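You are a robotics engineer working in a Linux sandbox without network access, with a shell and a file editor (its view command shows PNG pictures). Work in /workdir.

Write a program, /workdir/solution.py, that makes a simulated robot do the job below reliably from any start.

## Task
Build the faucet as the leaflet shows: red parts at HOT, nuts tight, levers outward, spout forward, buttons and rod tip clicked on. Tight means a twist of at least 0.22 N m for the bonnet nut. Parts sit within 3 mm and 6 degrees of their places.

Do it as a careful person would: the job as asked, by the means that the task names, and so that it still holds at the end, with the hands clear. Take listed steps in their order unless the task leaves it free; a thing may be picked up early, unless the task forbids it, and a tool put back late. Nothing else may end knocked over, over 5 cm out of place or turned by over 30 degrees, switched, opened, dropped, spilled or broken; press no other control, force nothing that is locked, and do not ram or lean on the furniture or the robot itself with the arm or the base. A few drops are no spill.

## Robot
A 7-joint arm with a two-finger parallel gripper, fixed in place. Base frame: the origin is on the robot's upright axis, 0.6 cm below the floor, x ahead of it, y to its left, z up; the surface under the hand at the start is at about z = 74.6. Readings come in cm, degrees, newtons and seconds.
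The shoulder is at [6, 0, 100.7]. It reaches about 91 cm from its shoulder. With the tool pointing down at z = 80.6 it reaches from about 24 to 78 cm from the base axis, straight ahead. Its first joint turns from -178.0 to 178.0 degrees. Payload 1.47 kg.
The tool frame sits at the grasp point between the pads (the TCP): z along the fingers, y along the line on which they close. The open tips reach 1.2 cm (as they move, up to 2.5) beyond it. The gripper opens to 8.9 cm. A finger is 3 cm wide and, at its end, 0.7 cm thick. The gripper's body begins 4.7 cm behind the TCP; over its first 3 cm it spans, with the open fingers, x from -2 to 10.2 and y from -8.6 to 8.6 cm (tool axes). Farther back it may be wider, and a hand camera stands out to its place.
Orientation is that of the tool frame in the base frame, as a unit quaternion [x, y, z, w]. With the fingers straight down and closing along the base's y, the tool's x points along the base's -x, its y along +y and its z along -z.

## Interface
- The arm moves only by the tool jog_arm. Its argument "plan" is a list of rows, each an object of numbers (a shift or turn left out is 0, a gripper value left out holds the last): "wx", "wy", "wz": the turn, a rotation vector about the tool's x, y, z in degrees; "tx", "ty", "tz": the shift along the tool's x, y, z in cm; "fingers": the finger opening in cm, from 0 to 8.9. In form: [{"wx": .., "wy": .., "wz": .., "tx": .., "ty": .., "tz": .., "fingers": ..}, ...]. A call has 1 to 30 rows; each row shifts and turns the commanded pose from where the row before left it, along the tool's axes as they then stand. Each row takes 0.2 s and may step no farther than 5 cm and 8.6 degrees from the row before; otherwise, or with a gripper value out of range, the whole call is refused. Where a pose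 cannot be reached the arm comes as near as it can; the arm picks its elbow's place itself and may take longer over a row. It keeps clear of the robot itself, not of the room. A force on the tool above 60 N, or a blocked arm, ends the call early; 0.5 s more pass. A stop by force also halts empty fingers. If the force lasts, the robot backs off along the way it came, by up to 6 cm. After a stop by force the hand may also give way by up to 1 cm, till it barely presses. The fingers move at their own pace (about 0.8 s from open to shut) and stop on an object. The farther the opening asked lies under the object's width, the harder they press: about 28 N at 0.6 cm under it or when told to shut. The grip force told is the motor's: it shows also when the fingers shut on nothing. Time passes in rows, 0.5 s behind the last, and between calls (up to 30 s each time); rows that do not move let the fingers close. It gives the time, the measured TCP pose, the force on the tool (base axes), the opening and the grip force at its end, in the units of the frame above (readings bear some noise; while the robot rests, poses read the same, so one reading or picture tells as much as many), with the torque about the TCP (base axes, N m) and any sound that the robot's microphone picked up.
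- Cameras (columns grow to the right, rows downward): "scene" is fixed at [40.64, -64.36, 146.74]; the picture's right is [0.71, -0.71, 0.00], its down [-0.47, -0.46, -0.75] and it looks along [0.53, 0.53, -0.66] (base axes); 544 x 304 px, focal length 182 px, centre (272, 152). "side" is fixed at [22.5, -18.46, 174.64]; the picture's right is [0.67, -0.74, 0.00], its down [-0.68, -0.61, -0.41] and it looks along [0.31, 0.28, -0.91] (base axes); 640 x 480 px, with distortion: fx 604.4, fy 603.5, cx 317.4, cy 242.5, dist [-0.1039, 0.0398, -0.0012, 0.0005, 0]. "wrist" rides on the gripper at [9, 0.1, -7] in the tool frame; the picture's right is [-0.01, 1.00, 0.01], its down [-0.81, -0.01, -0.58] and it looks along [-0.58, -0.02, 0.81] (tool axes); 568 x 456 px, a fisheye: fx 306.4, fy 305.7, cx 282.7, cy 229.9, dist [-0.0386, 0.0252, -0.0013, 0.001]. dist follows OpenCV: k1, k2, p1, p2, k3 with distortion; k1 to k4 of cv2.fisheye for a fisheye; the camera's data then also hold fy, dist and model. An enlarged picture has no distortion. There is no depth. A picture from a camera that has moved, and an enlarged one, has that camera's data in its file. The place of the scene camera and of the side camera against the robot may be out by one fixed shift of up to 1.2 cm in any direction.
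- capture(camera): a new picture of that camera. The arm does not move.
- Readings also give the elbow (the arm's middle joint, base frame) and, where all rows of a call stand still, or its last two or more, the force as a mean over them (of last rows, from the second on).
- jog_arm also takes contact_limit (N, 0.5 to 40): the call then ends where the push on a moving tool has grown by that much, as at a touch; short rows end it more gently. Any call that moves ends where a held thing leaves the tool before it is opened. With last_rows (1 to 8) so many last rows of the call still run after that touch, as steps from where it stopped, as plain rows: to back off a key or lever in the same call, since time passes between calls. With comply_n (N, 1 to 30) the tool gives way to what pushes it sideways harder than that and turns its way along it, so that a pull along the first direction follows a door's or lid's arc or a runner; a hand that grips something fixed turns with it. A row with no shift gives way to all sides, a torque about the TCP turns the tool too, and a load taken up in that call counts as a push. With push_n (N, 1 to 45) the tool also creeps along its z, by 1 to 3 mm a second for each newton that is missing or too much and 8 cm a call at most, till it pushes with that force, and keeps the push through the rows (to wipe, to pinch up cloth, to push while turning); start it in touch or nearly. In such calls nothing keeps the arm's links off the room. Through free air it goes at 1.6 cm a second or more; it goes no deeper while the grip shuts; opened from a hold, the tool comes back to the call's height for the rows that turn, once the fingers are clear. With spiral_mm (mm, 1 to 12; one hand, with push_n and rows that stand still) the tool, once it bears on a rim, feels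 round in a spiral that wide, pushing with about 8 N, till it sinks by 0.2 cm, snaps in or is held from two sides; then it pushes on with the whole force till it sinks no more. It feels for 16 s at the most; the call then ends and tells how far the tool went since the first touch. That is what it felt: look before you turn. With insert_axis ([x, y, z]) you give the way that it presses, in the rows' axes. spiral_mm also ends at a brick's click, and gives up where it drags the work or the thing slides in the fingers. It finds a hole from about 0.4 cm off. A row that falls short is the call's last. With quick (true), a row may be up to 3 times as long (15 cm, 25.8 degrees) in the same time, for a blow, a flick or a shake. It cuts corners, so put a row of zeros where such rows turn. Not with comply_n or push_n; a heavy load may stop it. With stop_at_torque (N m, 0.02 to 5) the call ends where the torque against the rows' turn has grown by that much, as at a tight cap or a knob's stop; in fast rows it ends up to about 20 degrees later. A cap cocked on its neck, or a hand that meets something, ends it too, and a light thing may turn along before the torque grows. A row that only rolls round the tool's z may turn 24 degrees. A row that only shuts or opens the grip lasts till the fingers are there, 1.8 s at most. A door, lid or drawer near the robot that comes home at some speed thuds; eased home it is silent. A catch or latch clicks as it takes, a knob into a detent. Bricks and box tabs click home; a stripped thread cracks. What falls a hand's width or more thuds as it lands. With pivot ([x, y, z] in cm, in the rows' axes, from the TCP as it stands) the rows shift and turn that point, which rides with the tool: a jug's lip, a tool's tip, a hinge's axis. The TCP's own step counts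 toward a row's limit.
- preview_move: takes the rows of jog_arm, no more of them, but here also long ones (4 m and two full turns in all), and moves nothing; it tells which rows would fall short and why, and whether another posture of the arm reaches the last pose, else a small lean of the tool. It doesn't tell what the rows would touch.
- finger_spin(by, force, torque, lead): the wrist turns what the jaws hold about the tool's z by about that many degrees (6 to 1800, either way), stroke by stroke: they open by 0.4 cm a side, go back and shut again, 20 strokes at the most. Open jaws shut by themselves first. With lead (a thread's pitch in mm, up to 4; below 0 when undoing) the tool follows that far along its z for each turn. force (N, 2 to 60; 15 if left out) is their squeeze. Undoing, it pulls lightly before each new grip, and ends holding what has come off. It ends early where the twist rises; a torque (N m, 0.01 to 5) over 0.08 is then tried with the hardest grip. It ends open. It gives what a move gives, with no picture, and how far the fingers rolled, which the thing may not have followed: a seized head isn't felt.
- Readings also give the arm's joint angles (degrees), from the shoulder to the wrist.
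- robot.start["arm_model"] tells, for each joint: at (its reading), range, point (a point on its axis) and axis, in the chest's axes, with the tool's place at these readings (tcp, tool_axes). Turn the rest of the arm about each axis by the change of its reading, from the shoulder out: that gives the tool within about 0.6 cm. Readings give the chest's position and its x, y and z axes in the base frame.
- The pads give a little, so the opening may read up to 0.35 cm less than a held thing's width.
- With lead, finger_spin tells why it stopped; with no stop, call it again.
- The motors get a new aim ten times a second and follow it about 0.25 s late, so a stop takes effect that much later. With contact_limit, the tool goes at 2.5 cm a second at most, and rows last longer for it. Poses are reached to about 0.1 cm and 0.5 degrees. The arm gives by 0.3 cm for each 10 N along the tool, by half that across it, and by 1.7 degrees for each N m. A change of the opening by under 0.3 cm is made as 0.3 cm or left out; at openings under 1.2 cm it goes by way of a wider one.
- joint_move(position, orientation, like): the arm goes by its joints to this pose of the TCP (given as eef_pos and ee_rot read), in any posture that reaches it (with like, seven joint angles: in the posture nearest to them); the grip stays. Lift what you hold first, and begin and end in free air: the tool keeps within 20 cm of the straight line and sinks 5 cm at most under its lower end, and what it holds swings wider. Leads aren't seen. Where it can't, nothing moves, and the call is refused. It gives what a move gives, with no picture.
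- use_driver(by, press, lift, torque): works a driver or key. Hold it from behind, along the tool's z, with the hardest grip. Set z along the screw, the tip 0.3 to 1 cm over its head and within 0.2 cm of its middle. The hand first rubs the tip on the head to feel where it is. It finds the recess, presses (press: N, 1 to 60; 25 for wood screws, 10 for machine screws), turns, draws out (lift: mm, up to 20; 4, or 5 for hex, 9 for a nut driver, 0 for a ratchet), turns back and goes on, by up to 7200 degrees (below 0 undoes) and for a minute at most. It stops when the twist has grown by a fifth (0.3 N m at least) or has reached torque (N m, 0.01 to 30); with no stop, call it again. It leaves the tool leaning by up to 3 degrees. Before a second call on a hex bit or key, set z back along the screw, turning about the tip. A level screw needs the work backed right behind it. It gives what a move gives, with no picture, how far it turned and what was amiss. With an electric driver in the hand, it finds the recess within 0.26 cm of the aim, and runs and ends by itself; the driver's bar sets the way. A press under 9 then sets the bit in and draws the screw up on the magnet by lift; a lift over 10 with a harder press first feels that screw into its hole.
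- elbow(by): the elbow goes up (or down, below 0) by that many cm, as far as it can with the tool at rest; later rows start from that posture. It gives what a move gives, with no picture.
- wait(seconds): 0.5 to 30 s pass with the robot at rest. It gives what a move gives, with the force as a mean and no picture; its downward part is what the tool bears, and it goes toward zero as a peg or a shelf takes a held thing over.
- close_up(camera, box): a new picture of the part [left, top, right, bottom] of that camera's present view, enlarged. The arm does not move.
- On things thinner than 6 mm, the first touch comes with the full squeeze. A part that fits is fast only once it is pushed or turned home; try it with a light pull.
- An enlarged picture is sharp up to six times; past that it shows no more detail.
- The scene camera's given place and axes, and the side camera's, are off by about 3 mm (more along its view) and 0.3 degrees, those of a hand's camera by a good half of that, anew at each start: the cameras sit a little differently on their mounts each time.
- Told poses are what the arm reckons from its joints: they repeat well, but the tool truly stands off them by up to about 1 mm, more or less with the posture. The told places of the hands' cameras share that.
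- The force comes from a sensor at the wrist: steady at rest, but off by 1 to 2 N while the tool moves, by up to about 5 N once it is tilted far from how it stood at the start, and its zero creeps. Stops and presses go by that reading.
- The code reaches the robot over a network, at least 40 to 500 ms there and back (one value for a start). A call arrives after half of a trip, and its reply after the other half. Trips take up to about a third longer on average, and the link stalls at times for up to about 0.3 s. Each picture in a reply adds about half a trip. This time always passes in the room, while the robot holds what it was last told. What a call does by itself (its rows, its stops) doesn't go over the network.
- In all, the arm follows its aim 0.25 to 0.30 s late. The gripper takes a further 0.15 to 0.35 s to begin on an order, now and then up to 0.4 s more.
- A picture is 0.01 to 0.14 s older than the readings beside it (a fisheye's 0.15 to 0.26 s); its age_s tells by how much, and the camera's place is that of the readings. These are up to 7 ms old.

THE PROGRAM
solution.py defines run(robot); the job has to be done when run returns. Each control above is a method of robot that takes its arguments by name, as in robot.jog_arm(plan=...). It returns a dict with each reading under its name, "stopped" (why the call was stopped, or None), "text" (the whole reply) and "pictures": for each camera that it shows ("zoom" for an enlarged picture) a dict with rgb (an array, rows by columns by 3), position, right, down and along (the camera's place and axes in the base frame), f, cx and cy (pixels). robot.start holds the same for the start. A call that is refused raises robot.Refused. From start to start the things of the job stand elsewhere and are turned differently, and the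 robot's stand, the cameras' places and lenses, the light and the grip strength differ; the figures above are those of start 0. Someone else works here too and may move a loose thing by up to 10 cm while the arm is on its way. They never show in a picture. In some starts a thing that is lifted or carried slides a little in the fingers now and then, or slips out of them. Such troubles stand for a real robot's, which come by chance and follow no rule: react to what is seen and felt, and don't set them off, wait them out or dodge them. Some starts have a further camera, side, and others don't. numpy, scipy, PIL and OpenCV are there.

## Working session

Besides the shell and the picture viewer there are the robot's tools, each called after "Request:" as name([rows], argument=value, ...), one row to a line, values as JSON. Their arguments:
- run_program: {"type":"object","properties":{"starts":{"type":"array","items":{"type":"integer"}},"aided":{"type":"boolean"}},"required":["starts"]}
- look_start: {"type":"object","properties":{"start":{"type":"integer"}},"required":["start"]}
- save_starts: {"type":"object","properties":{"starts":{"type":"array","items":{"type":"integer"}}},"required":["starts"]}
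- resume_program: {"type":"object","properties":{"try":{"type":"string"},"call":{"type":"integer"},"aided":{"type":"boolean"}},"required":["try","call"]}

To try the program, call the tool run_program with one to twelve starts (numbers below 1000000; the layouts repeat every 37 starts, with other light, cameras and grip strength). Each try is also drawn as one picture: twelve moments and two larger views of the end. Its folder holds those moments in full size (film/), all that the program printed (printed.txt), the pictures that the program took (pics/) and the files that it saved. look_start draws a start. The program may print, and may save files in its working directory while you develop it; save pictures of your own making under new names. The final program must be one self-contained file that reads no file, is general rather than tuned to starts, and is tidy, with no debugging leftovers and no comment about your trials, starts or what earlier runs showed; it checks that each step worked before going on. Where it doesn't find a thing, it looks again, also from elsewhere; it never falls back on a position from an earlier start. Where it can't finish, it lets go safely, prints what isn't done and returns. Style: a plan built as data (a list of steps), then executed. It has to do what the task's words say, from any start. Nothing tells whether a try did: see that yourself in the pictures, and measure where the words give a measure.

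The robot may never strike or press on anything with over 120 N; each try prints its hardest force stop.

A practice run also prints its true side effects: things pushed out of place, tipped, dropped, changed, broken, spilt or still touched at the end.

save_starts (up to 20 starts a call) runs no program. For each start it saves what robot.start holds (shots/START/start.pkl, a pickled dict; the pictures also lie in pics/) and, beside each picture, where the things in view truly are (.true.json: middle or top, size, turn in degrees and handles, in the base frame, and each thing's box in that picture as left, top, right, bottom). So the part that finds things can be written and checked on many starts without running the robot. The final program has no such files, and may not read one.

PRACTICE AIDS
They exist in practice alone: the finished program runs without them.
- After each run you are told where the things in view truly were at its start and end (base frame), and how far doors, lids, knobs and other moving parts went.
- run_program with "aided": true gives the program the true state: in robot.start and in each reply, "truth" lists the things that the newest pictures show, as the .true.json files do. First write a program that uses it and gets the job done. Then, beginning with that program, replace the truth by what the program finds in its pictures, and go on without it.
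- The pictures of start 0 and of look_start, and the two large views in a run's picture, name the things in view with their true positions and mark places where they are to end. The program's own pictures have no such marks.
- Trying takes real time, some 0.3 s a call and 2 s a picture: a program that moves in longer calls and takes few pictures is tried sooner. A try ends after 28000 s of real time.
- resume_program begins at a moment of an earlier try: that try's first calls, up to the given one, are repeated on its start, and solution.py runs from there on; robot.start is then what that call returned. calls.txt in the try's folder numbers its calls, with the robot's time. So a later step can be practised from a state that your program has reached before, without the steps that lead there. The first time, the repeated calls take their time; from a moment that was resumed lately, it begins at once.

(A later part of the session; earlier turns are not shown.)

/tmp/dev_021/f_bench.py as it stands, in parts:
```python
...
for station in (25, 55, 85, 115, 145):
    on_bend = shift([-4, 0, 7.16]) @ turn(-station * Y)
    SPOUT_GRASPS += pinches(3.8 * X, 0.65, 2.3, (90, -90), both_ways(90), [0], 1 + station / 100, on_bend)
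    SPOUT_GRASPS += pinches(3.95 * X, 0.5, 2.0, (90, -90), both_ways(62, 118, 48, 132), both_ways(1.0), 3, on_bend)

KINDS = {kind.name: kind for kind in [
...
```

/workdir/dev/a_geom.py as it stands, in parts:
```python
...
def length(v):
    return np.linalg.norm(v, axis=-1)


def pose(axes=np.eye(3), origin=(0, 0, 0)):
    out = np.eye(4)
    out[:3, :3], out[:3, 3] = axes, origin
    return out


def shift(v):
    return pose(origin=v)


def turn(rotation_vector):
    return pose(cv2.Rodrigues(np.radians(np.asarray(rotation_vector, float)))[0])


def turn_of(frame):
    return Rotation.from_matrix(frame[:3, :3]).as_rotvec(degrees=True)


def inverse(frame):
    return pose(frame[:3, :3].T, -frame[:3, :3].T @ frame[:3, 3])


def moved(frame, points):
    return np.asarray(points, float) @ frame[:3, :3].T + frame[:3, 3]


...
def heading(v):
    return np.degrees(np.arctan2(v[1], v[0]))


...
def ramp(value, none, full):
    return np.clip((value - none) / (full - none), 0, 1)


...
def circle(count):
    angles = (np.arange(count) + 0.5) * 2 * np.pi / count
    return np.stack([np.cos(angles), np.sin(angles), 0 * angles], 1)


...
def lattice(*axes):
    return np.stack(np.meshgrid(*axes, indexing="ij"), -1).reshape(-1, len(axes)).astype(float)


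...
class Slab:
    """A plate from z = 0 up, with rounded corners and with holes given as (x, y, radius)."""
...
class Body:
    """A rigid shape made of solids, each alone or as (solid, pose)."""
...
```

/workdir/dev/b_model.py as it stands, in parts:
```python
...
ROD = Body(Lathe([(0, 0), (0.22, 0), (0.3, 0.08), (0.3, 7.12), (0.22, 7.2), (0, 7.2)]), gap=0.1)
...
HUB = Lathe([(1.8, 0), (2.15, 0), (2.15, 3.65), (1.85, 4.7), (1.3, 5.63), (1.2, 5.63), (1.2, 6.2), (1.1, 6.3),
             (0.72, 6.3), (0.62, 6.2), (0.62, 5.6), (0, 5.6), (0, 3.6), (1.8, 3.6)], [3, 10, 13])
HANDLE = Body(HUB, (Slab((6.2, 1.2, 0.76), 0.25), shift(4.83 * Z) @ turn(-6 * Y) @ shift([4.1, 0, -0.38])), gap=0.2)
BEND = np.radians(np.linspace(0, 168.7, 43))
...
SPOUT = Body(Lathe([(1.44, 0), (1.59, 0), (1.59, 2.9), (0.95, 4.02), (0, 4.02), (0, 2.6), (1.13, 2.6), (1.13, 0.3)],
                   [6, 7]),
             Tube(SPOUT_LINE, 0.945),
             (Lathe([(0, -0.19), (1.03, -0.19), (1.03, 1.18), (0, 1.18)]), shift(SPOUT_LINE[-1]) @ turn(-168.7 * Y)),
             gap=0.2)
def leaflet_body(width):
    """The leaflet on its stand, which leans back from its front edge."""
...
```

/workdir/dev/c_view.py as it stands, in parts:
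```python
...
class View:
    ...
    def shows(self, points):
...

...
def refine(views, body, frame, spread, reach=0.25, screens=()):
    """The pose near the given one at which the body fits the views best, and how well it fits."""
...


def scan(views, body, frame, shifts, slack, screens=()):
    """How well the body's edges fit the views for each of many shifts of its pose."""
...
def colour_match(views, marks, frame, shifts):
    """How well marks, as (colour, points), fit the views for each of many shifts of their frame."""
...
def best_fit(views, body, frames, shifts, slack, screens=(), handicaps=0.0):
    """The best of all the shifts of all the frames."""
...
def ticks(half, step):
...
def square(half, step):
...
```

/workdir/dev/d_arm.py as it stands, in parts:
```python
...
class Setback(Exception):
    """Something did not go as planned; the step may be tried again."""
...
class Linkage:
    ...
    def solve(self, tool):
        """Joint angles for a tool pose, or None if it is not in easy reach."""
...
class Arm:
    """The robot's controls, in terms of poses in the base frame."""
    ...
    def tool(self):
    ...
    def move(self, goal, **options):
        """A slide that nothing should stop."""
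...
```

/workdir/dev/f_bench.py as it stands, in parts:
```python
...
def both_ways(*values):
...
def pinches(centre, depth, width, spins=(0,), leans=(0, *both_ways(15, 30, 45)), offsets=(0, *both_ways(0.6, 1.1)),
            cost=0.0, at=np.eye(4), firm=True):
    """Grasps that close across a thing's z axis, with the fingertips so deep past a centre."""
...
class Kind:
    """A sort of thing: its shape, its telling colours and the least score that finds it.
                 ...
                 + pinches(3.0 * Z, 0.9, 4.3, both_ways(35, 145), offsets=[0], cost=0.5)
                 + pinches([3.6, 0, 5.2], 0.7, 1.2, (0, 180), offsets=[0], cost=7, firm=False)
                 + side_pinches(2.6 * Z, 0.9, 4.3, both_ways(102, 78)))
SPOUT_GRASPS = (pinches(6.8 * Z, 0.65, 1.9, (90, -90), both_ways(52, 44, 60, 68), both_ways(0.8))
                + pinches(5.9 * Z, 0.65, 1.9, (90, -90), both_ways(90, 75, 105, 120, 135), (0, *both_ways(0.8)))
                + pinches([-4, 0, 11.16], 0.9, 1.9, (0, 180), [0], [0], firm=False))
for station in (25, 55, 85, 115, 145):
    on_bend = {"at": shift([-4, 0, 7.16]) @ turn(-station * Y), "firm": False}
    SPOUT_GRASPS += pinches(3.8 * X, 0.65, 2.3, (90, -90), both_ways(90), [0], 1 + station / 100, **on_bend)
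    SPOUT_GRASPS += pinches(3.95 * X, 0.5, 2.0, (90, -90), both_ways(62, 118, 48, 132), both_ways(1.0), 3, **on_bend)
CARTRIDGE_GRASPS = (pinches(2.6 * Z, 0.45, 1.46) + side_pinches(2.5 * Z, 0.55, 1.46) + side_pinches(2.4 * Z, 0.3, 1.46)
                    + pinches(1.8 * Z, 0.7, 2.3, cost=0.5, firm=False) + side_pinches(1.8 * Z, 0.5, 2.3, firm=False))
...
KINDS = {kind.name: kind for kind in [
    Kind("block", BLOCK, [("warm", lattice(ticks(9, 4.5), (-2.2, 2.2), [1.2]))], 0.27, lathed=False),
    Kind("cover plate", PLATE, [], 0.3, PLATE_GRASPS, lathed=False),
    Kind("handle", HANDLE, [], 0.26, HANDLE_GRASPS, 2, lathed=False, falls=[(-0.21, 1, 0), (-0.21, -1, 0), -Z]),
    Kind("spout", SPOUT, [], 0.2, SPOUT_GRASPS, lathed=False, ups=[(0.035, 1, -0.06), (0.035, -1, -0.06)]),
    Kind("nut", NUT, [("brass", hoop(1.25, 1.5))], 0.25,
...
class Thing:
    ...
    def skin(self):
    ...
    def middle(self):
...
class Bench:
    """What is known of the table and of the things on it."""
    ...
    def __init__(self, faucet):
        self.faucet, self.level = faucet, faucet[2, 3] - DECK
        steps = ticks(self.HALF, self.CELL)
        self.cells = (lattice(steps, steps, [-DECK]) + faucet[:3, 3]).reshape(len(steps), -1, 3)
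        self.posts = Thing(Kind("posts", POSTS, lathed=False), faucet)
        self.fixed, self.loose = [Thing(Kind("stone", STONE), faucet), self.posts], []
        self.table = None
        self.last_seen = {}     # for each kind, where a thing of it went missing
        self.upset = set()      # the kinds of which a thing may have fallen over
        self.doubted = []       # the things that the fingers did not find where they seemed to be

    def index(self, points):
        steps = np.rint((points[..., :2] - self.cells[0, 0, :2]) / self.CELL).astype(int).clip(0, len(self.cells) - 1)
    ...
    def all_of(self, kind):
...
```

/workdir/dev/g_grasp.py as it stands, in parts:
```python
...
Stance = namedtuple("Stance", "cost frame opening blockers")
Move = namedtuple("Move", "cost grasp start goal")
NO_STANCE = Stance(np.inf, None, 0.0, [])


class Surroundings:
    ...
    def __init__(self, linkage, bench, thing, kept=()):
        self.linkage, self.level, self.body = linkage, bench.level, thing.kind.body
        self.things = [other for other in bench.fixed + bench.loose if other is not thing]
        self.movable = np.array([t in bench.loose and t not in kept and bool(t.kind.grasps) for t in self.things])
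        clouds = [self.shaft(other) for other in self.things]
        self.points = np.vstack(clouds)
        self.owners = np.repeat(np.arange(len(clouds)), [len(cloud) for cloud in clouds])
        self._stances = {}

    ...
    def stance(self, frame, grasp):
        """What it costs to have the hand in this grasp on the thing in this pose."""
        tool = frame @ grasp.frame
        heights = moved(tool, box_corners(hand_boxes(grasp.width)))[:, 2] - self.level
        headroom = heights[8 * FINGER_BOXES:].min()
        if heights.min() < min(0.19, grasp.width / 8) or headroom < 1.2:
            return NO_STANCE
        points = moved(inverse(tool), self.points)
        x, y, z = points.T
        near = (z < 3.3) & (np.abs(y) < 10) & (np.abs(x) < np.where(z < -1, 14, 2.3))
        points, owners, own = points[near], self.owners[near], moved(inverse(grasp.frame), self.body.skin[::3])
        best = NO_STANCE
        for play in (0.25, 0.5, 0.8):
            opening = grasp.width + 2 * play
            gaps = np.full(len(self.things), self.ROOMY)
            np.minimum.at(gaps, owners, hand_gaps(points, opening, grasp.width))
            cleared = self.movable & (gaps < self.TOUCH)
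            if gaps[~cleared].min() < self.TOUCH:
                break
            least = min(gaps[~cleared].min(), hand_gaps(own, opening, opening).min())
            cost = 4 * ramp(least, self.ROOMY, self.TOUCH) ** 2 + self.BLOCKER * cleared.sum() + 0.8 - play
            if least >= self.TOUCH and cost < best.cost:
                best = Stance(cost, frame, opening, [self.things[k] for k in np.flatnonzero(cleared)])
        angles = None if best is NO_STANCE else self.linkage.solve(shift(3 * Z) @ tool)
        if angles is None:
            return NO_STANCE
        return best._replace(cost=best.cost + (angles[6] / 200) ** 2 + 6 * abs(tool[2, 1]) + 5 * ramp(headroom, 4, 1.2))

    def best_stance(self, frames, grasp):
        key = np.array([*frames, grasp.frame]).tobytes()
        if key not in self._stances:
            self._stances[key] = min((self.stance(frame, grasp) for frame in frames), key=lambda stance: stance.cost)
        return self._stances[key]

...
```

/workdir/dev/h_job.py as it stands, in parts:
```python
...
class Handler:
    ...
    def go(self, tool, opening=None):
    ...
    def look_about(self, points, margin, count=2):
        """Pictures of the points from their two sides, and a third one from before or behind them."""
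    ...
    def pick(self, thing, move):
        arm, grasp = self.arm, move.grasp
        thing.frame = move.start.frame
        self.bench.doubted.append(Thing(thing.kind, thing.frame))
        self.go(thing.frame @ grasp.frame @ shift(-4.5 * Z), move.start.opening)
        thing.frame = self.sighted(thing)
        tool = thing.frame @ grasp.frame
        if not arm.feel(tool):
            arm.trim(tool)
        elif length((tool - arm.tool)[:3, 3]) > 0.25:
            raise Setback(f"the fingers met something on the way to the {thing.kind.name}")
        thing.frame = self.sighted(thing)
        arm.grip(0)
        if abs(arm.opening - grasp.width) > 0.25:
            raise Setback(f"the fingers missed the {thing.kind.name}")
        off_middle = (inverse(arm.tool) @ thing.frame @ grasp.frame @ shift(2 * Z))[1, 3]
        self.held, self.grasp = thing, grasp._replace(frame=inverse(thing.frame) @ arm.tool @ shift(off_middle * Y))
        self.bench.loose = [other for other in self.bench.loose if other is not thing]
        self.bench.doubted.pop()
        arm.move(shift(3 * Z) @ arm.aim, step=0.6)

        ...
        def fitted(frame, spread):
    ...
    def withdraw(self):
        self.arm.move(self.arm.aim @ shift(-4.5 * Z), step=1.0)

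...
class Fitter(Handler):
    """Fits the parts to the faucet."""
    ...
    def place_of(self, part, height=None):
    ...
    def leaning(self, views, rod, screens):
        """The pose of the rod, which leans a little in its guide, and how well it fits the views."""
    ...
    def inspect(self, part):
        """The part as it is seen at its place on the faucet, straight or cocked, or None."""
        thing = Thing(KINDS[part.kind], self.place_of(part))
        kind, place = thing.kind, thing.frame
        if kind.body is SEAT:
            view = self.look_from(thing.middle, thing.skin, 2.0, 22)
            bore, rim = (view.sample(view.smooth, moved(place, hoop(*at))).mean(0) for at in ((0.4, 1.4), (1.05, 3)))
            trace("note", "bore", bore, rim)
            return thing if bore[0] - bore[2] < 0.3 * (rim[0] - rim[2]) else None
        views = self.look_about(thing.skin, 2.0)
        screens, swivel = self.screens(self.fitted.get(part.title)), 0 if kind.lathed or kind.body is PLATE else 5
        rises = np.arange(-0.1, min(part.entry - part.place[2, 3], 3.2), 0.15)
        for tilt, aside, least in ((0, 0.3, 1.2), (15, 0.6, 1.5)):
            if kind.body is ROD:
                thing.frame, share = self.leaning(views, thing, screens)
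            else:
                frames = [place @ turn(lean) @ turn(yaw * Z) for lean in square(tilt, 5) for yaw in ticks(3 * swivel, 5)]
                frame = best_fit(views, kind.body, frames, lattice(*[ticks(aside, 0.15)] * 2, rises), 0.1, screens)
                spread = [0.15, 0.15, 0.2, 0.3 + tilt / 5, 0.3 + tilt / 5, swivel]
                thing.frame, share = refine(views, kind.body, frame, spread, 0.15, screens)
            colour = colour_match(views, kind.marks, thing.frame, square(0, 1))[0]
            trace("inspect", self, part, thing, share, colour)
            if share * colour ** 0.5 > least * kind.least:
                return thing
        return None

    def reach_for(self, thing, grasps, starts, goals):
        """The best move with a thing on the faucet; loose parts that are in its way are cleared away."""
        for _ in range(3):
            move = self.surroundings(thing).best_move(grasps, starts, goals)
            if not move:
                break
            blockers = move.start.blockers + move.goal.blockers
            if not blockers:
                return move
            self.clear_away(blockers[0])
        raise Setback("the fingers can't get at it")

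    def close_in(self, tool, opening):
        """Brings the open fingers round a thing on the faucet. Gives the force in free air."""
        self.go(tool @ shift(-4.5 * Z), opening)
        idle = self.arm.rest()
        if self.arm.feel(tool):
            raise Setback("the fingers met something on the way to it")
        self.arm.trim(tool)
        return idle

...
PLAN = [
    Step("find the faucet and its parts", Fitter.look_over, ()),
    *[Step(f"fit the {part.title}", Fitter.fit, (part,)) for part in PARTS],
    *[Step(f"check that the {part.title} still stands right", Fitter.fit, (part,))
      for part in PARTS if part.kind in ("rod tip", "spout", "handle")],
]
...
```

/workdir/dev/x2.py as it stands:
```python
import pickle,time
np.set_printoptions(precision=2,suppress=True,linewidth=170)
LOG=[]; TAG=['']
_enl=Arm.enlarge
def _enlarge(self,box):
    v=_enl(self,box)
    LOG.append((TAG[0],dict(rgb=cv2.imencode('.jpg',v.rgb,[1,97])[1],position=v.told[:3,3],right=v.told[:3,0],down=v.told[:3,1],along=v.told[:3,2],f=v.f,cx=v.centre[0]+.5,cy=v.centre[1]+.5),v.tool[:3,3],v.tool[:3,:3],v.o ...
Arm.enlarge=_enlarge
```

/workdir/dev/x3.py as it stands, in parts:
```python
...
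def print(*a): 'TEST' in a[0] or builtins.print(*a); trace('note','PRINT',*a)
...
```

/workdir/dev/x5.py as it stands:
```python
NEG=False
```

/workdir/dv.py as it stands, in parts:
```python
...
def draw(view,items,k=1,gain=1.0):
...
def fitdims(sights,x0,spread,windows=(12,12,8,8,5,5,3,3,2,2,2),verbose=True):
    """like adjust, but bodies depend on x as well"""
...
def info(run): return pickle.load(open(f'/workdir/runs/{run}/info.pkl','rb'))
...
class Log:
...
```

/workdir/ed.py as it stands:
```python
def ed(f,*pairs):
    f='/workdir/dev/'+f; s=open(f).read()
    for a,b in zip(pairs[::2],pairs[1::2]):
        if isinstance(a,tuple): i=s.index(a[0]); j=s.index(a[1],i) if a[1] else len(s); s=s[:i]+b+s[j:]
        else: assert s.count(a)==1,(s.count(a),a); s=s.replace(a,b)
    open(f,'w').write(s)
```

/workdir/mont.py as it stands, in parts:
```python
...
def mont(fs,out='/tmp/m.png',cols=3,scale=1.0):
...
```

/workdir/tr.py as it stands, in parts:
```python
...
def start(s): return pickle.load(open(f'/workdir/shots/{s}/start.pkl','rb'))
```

```bash
cd /workdir && python3 - <<'E'
from ed import ed
ed('f_bench.py',('    on_bend = {','CARTRIDGE_GRASPS'),
'''    on_bend = shift([-4, 0, 7.16]) @ turn(-station * Y)
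    SPOUT_GRASPS += pinches(3.8 * X, 0.65, 2.3, (90, -90), both_ways(90), [0], station / 40, on_bend, station < 130)
    SPOUT_GRASPS += pinches(3.95 * X, 0.5, 2.0, (90, -90), both_ways(62, 118, 48, 132), (1, -1), 3, on_bend, False)
''',
'''        self.doubted = []       # the things that the fingers did not find where they seemed to be
''','''        self.doubted = []       # the things that the fingers did not find where they seemed to be
        self.balked = []        # the tool poses in which taking hold went wrong
''')
ed('g_grasp.py','''        self.linkage, self.level, self.body = linkage, bench.level, thing.kind.body
''','''        self.linkage, self.level, self.balked, self.body = linkage, bench.level, bench.balked, thing.kind.body
''',
('        angles = None if best is NO_STANCE','    def best_stance'),
'''        angles = None if best is NO_STANCE else self.linkage.solve(shift(3.5 * Z) @ tool)
        if angles is None or self.linkage.solve(tool @ shift(-(APPROACH + 1) * Z)) is None:
            return NO_STANCE
        balks = sum(length((tool - other)[:3, 3]) < 2 and length(turn_of(inverse(other) @ tool)) < 25
                    for other in self.balked)
        awkward = (angles[6] / 200) ** 2 + 6 * abs(tool[2, 1]) + 5 * ramp(headroom, 4, 1.2)
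        return best._replace(cost=best.cost + awkward + balks ** 2)

''',
'NO_STANCE = Stance(np.inf, None, 0.0, [])\n','NO_STANCE = Stance(np.inf, None, 0.0, [])\nAPPROACH = 4.5\n')
ed('h_job.py','''        self.go(thing.frame @ grasp.frame @ shift(-4.5 * Z), move.start.opening)
''','''        self.bench.balked.append(thing.frame @ grasp.frame)
        self.go(thing.frame @ grasp.frame @ shift(-APPROACH * Z), move.start.opening)
''','''        self.bench.doubted.pop()
''','''        del self.bench.doubted[-1], self.bench.balked[-1]
''','self.arm.aim @ shift(-4.5 * Z), step=1.0','self.arm.aim @ shift(-APPROACH * Z), step=1.0',
'''        self.go(tool @ shift(-4.5 * Z), opening)
''','''        self.bench.balked.append(tool)
        self.go(tool @ shift(-APPROACH * Z), opening)
''','''            raise Setback("the fingers met something on the way to it")
''','''            raise Setback("the fingers met something on the way to it")
        self.bench.balked.pop()
''',
('        views = self.look_about(thing.skin, 2.0)','    def reach_for'),
'''        swivels = kind.body in (SPOUT, HANDLE)
        views = self.look_about(np.vstack([thing.skin, moved(place @ turn(180 * swivels * Z), kind.body.skin),
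                                           moved(place, circle(8) * 7 * swivels + kind.body.middle[2] * Z)]), 2.0)
        return self.recognise(part, views)

    def recognise(self, part, views):
        """The part as these views show it on its post, or None."""
        kind, place = KINDS[part.kind], self.place_of(part)
        screens, swivel = self.screens(self.fitted.get(part.title)), 5 * (kind.body in (SPOUT, HANDLE))
        rises = np.arange(-0.1, min(part.entry - part.place[2, 3], 3.2), 0.15)
        if swivel:
            frames = [place @ turn(yaw * Z) for yaw in range(0, 360, 3)]
            place = pose(best_fit(views, kind.body, frames, rises[:, None] * Z, 0.12, screens)[:3, :3], place[:3, 3])
        thing = Thing(kind, place)
        for tilt, aside, least in ((0, 0.3, 1.2), (15, 0.6, 1.5)):
            if kind.body is ROD:
                thing.frame, share = self.leaning(views, thing, screens)
            else:
                frames = [place @ turn(lean) @ turn(yaw * Z) for lean in square(tilt, 5) for yaw in ticks(swivel, 5)]
                frame = best_fit(views, kind.body, frames, lattice(*[ticks(aside, 0.15)] * 2, rises), 0.1, screens)
                spread = [0.15, 0.15, 0.2, 0.3 + tilt / 5, 0.3 + tilt / 5, swivel]
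                thing.frame, share = refine(views, kind.body, frame, spread, 0.15, screens)
            colour = colour_match(views, kind.marks, thing.frame, square(0, 1))[0]
            trace("inspect", self, part, thing, share, colour)
            if share * colour ** 0.5 > least * kind.least:
                return thing
        return None

''')
E
cat > /tmp/t8.py <<'E'
from dv import *
import re,dv
def trace(w,*a):
    if w=='inspect': f,st,th,sh,c=a; e=inverse(f.place_of(st))@th.frame; print(f'   d{e[:3,3].round(2)}{turn_of(e).round(1)} {sh:.2f}',end='')
dv.trace=trace
def fitter(run,k):
    R=info(run); S=R['snaps'][k]
    class Stub: start=R['start']
    f=Fitter(Arm(Stub)); f.hot=R['hot']; b=f.bench=Bench(R['F']); n=len(b.cells); b.table=np.unpackbits(S['table'])[:n*n].reshape(n,n)>0
    f.fitted={t:Thing(KINDS[k],fr) for t,(k,fr) in S['fitted'].items()}
    b.fixed+=[Thing(Kind('leaflet',leaflet_body(w)),fr) for fr,w in S['leaf']]+list(f.fitted.values()); b.loose=[Thing(KINDS[k],fr) for k,fr in S['loose']]
    return f
if __name__=='__main__':
  for run,k,n in [('025_start44',11,133),('025_start44',11,148),('025_start47',11,127),('025_start39',12,139),('025_start39',18,178),('025_start39',19,180)]:
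    f=fitter(run,k); L=Log(run); t=time.time(); f.recognise(PLAN[k].arguments[0],[L[n-2],L[n-1]]); print(' ',run,n,round(time.time()-t,1),heading(L.F[:3,0]).round(1))
E
./py /tmp/t8.py; grep -n -A3 "===== 1[123]" runs/022_start3/trace.txt | cut -c1-100
```

```text
   d[-0.06  0.09 -0.04][  0.5  -0.6 -36.3] 0.48  025_start44 133 1.7 45.2
   d[-0.08  0.11 -0.03][ -0.3  -0.5 -36.7] 0.46  025_start44 148 1.6 45.2
   d[-0.13 -0.1  -0.06][ 0.2 -0.3 15.9] 0.35  025_start47 127 1.6 -4.7
   d[-0.01  0.04  0.09][ 0.2  0.7 -3.1] 0.48  025_start39 139 3.2 49.3
   d[0.02 0.07 0.09][0.  0.5 2.2] 0.49  025_start39 178 3.8 49.3
   d[-0.05 -0.04 -0.01][-0.2  0.4  0.6] 0.41  025_start39 180 4.4 49.3
192:[230|1386] ===== 11 spout 1737.0 1684 141
193-[232|1394] inspect d[-0.1   0.33  0.09][-0.1 -0.   0.1] 0.12 col1.00
194-[232|1394] inspect d[-0.09 -0.49 -0.15][ 4.8 -0.8  9.3] 0.16 col1.00
195-[234|1403] take spout sc0.29 s0 @[  5.3 -27.9  -1.4] cost 1.3+1.2+5.1 lean90 to[0. 0. 3.] []
--
213:[250|1527] ===== 12 HOT handle 1931.9 1862 166
214-[252|1535] inspect d[-0.32  0.28 -0.3 ][ 0.1 -0.  14.8] 0.07 col1.00
215-[252|1535] inspect d[-0.54  0.17  2.78][  6.5 -10.4  -9.5] 0.11 col1.00
216-[254|1544] take handle sc0.54 s0 @[15.8  0.3  0.2] cost 0.8+0.8+0.8 lean15 to[0. 5. 2.] []
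--
228:[267|1643] ===== 13 COLD handle 2099.7 2035 207
229-[269|1651] inspect d[-0.32  0.17  3.06][0.1 0.  4.2] 0.07 col1.00
230-[269|1651] inspect d[ 0.44 -0.55  3.  ][ -6.2  14.4 -15.6] 0.08 col1.00
231-[271|1660] take handle sc0.55 s0 @[ 9.9 20.4  0.1] cost 0.8+0.7+0.9 lean15 to[ 0. -5.  2.] []
```

```bash
cd /workdir && ./py - <<'E'
exec(open('/tmp/t8.py').read().split("if __name__")[0])
ims=[]
for run,k,n in [('025_start39',18,178)]:
    f=fitter(run,k); L=Log(run); V=[L[n-2],L[n-1]]; p=PLAN[k].arguments[0]; th=f.recognise(p,V); sc=f.screens(f.fitted.get(p.title))
    print()
    for yaw in range(-2,7):
        fr,sh=refine(V,HANDLE,f.place_of(p)@turn(yaw*Z),[.15,.15,.2,.3,.3,5],.15,sc); e=inverse(f.place_of(p))@fr; print(yaw,e[:3,3].round(2),turn_of(e).round(1),round(sh,3), scan(V,HANDLE,f.place_of(p)@turn(yaw*Z),lattice(*[ticks(.15,.05)]*3),.05,sc).max().round(3))
    ims+=[draw(v,[(HANDLE,th.frame,sc)],2,1.5)[200:950,200:950] for v in V]
mont(ims,cols=2)
E
```

```text
   d[0.02 0.07 0.09][0.  0.5 2.2] 0.49
-2 [0.01 0.07 0.07] [-0.   0.6 -1.3] 0.445 0.337
-1 [0.01 0.06 0.07] [-0.   0.6 -0.6] 0.46 0.365
0 [0.01 0.07 0.07] [-0.   0.6 -0.5] 0.463 0.391
1 [0.01 0.06 0.07] [-0.   0.6  0.8] 0.478 0.417
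2 [ 0.    0.07 -0.02] [-0.1  0.4  1.2] 0.437 0.404
3 [0.02 0.07 0.08] [0.  0.5 2.2] 0.493 0.377
4 [0.01 0.07 0.07] [0.  0.6 3.7] 0.459 0.392
5 [0.01 0.07 0.07] [0.  0.6 4.4] 0.48 0.388
6 [0.01 0.07 0.07] [-0.   0.6  4.6] 0.48 0.366
```

View /tmp/m.png

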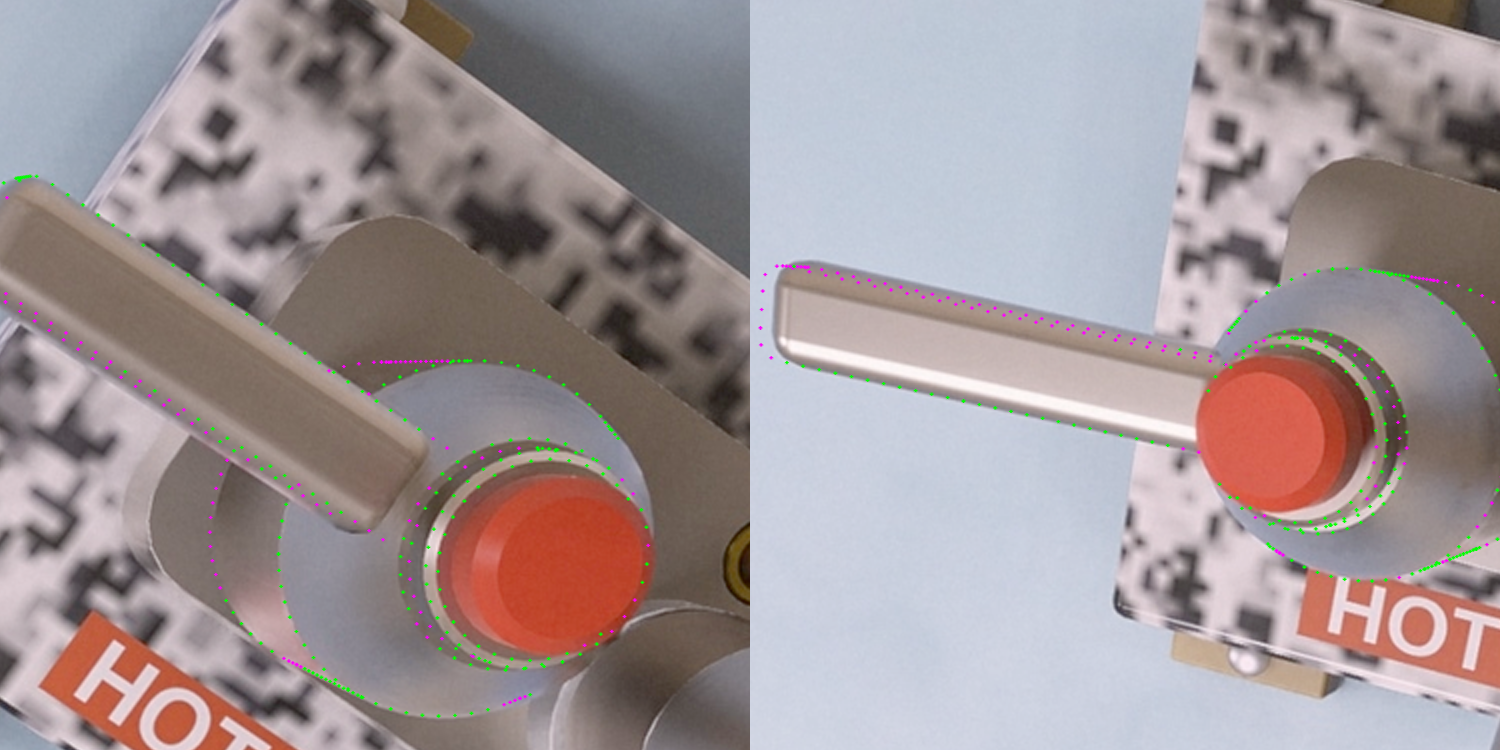

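```bash
cd /workdir && ./py - <<'E'
exec(open('/tmp/t8.py').read().split("if __name__")[0])
def lever(x): return Body((Slab((x[1],x[0],5.0),x[2]),shift(x[3]*Z)@turn(-x[4]*Y)@shift((x[5]-5.0)*X)@turn(90*Y)),gap=.2)
for run,k,n in [('025_start39',18,178),('025_start39',19,180),('025_start42',18,166),('025_start47',19,173),('025_start37',19,166)]:
    f=fitter(run,k); L=Log(run); V=[L[n-2],L[n-1]]; p=PLAN[k].arguments[0]; th=f.recognise(p,V)
    x=fitdims(lambda x:[(v,lever(x),th.frame@turn(x[6]*Z),()) for v in V],[1.42,.8,.25,4.83,6,7.05,0],[.1,.05,.03,.1,1,.1,3],windows=(5,5,4,4,3,3,2,2,2),verbose=False); print(x)
    if n==178: mont([draw(v,[(lever(x),th.frame@turn(x[6]*Z))],2,1.5)[250:800,120:800] for v in V],cols=2)
E
```

```text
   d[0.02 0.07 0.09][0.  0.5 2.2] 0.49[ 1.368  0.768  0.253  4.622  4.932  7.155 -0.061]
   d[-0.05 -0.04 -0.01][-0.2  0.4  0.6] 0.41[ 1.392  0.787  0.263  4.528  3.884  7.105 -0.458]
   d[ 0.03 -0.01  0.05][0.  0.2 0.8] 0.51[ 1.39   0.801  0.245  4.756  5.941  7.137 -1.874]
   d[-0.07 -0.02  0.01][-0.1  1.  -0.6] 0.49[1.39  0.785 0.268 4.537 5.402 7.138 1.995]
   d[-0.02 -0.    0.03][-0.1  0.6 -0.2] 0.51[1.385 0.778 0.279 4.776 5.526 7.127 0.876]
```

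View /tmp/m.png

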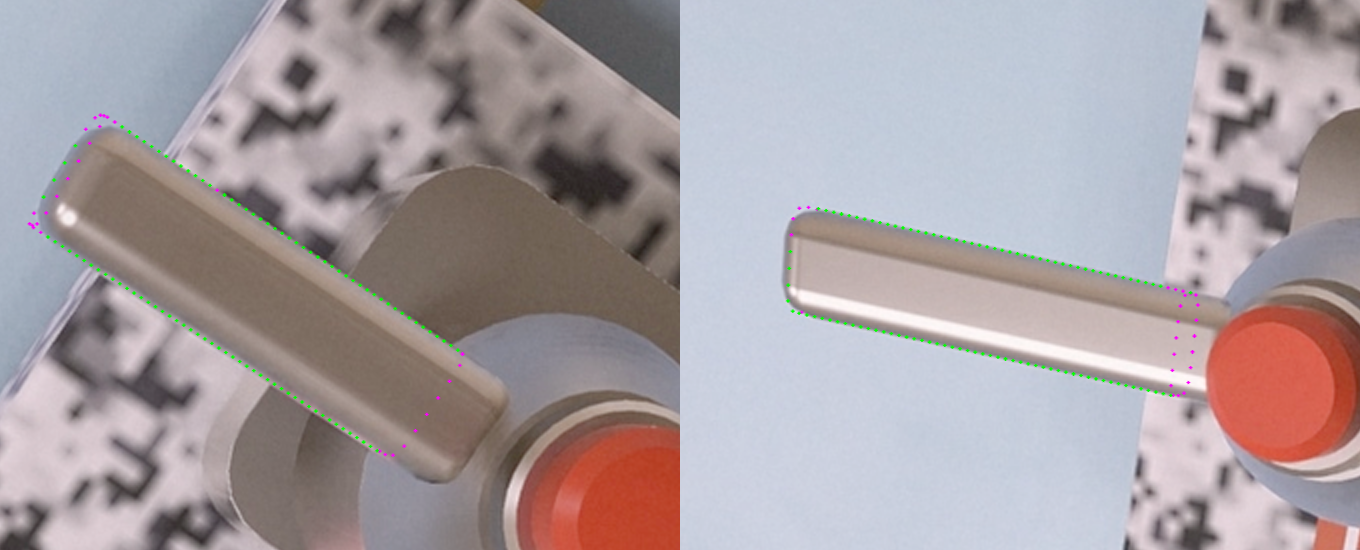

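```bash
cd /workdir && ./py - <<'E'
exec(open('/tmp/t8.py').read().split("if __name__")[0])
def lever(x): return Body((Slab((x[1],x[0],5.0),x[2]),shift([4.5,0,x[3]])@turn(-x[4]*Y)@shift((x[5]-9.5)*X)@turn(90*Y)),gap=.2)
hub=Body(HUB,gap=.2)
for run in ['025_start39','025_start42','025_start47','025_start37']:
    L=Log(run); f=fitter(run,12)
    for m in list(re.finditer(r'\[(\d+)\|\d+\] take handle sc0.[1-9].* @\[(.*?)\]',open(f'runs/{run}/trace.txt').read()))[:2]:
        n=int(m[1]); at=moved(L.F,list(map(float,m[2].split()))); V=[L[i] for i in (n-2,n-1,n,n+1)]
        th=min(f.bench.all_of(KINDS['handle']),key=lambda t:length(t.middle-at))
        if length(th.middle-at)>1: continue
        fr,_=refine(V,HANDLE,th.frame,[.2,.2,0,0,0,3],.2)
        V=[v for v in V if v.shows(moved(fr,[[4,0,5],[6,0,5.3]])).all()]
        F=lambda x: fr@shift([x[7],x[8],0])@turn(x[6]*Z)
        x=fitdims(lambda x:[(v,b,F(x),()) for v in V for b in (lever(x),hub)],[1.39,.8,.27,5.1,5.5,7.1,0,0,0],[.05,.05,.03,.3,2,.1,3,.1,.1],windows=(7,7,5,5,4,4,3,3,2,2,2),verbose=False); print(len(V),x.round(2))
E
```

```text
4 [ 1.39  0.82  0.34  5.17  6.01  7.14 -0.19 -0.    0.  ]
4 [ 1.39  0.81  0.3   5.2   5.63  6.99 -0.76 -0.   -0.  ]
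4 [ 1.34  0.63  0.28  5.14  5.99  7.18  0.2  -0.03 -0.03]
4 [ 1.44  0.63  0.34  5.27  5.74  7.15  0.32 -0.01  0.  ]
4 [ 1.34  0.73  0.29  5.2   6.56  7.18  0.4  -0.02 -0.02]
4 [ 1.37  0.82  0.22  5.21  5.23  7.18 -0.12  0.   -0.  ]
4 [ 1.36  0.82  0.39  5.22  2.28  7.15  0.38 -0.    0.  ]
```

```bash
cd /workdir && python3 - <<'E'
from ed import ed
ed('b_model.py',('HANDLE = Body(','BEND ='),'HANDLE = Body(HUB, (Slab((0.8, 1.39, 6.1), 0.3), shift([1.05, 0, 4.83]) @ turn(84 * Y)), gap=0.2)\n')
ed('f_bench.py','pinches([3.6, 0, 5.2], 0.7, 1.2,','pinches([3.6, 0, 5.1], 0.7, 1.4,')
E
sed -i "s/('025_start44',11,133),('025_start44',11,148),('025_start47',11,127),/('025_start42',18,166),('025_start42',19,168),('025_start47',18,171),('025_start47',19,173),('025_start37',18,164),('025_start37',19,166),/" /tmp/t8.py; ./py /tmp/t8.py; ./py - <<'E'
exec(open('/tmp/t8.py').read().split("if __name__")[0])
print(len(HANDLE.skin),HANDLE.skin.max(0),HANDLE.skin[HANDLE.skin[:,0]>3][:,1].max(),(HANDLE.skin[:,0]>3).sum())
for run,k,n in [('025_start39',18,178),('025_start47',19,173)]:
    f=fitter(run,k); L=Log(run); V=[L[n-2],L[n-1]]; p=PLAN[k].arguments[0]; sc=f.screens(f.fitted.get(p.title))
    for yaw in range(-2,7):
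        fr,sh=refine(V,HANDLE,f.place_of(p)@turn(yaw*Z),[.15,.15,.2,.3,.3,5],.15,sc); e=inverse(f.place_of(p))@fr; print(yaw,turn_of(e).round(1)[2],round(sh,2),end=' | ')
    print()
E
```

```text
   d[ 0.03 -0.01  0.05][ 0.   0.2 -1.2] 0.66  025_start42 166 4.2 50.8
   d[-0.04  0.02  0.04][ 0.   0.3 -0.4] 0.60  025_start42 168 3.9 50.8
   d[ 0.07 -0.03 -0.15][0.  0.3 1. ] 0.67  025_start47 171 4.1 -4.7
   d[-0.08 -0.02 -0.02][-0.1  1.1  1.4] 0.61  025_start47 173 4.4 -4.7
   d[ 0.01  0.04 -0.01][0.  0.2 0.4] 0.66  025_start37 164 4.2 3.0
   d[-0.03 -0.    0.02][-0.1  0.6  0.6] 0.65  025_start37 166 4.0 3.0
   d[-0.06  0.03  0.  ][-0.1  1.4 -3.2] 0.64  025_start39 139 3.7 49.3
   d[-0.    0.07  0.02][-0.1  0.7  2.1] 0.59  025_start39 178 4.2 49.3
   d[-0.07 -0.05 -0.03][-0.2  0.6  0.1] 0.53  025_start39 180 4.1 49.3
2110 [7.158 2.149 6.3  ] 0.695 188
-2 -2.2 0.42 | -1 -1.0 0.44 | 0 -1.0 0.44 | 1 0.1 0.43 | 2 2.1 0.59 | 3 2.1 0.59 | 4 2.1 0.59 | 5 4.9 0.42 | 6 5.1 0.42 | 
-2 -2.1 0.44 | -1 -1.3 0.43 | 0 1.4 0.61 | 1 1.4 0.61 | 2 1.4 0.61 | 3 2.9 0.44 | 4 4.5 0.44 | 5 4.8 0.44 | 6 5.6 0.44 | 
```

```bash
cd /workdir && python3 - <<'E'
from ed import ed
ed('h_job.py',"screens, swivel = self.screens(self.fitted.get(part.title)), 5 * (kind.body in (SPOUT, HANDLE))","screens, swivel = self.screens(self.fitted.get(part.title)), 2 * (kind.body in (SPOUT, HANDLE))",
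"                frames = [place @ turn(lean) @ turn(yaw * Z) for lean in square(tilt, 5) for yaw in ticks(swivel, 5)]\n",
"                yaws = ticks(swivel, 1) * (1 + tilt / 8)\n                frames = [place @ turn(lean) @ turn(yaw * Z) for lean in square(tilt, 5) for yaw in yaws]\n",
"0.3 + tilt / 5, 0.3 + tilt / 5, swivel]","0.3 + tilt / 5, 0.3 + tilt / 5, 2 * swivel]")
E
./py /tmp/t8.py | tail -3; ./py /tmp/t6.py 9 | cut -c1-150; ./build.sh dev/x2.py dev/x3.py dev/x5.py
```

```text
   d[-0.06  0.03  0.  ][-0.1  1.4 -3.2] 0.64  025_start39 139 3.4 49.3
   d[-0.    0.07  0.02][-0.1  0.7  2.1] 0.59  025_start39 178 4.0 49.3
   d[-0.07 -0.05 -0.03][-0.2  0.6  0.1] 0.53  025_start39 180 4.0 49.3
cover plate ['4l0'] 0s
HOT seat ['2l0', '14l90'] 1s
COLD seat ['2l0', '14l90'] 1s
HOT cartridge ['0l0', '9l15', 'aside:5l90>s1 z0.0'] 1s
COLD cartridge ['2l0', '8l15', 'aside:12l105>s1 z0.0'] 1s
HOT bonnet nut ['0l0', '7l75', 'aside:17l120>s1 z0.7'] 3s
COLD bonnet nut ['0l0', '7l75', 'aside:17l120>s1 z0.7'] 3s
lift rod ['1l0', 'aside:15l75>s0 z0.0'] 1s
rod tip ['0l0', '12l60', 'aside:15l120>s1 z0.7'] 6s
spout ring ['4l0', 'aside:5l90>s1 z0.0'] 3s
spout ['aside:1l90>s0 z0.0'] 1s
HOT handle ['aside:9l45>s0 z0.0', 'aside:14l60>s0 z0.0', 'aside:6l90>s2 z0.0', 'aside:9l135>s3 z0.0'] 17s
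COLD handle ['3l15', 'aside:14l60>s0 z0.0', 'aside:14l60>s0 z0.0', 'aside:9l135>s3 z0.0'] 9s
HOT button ['3l0', '10l90', 'aside:17l120>s1 z1.4'] 5s
COLD button ['2l0', '12l90', 'aside:17l120>s1 z1.4'] 5s
```

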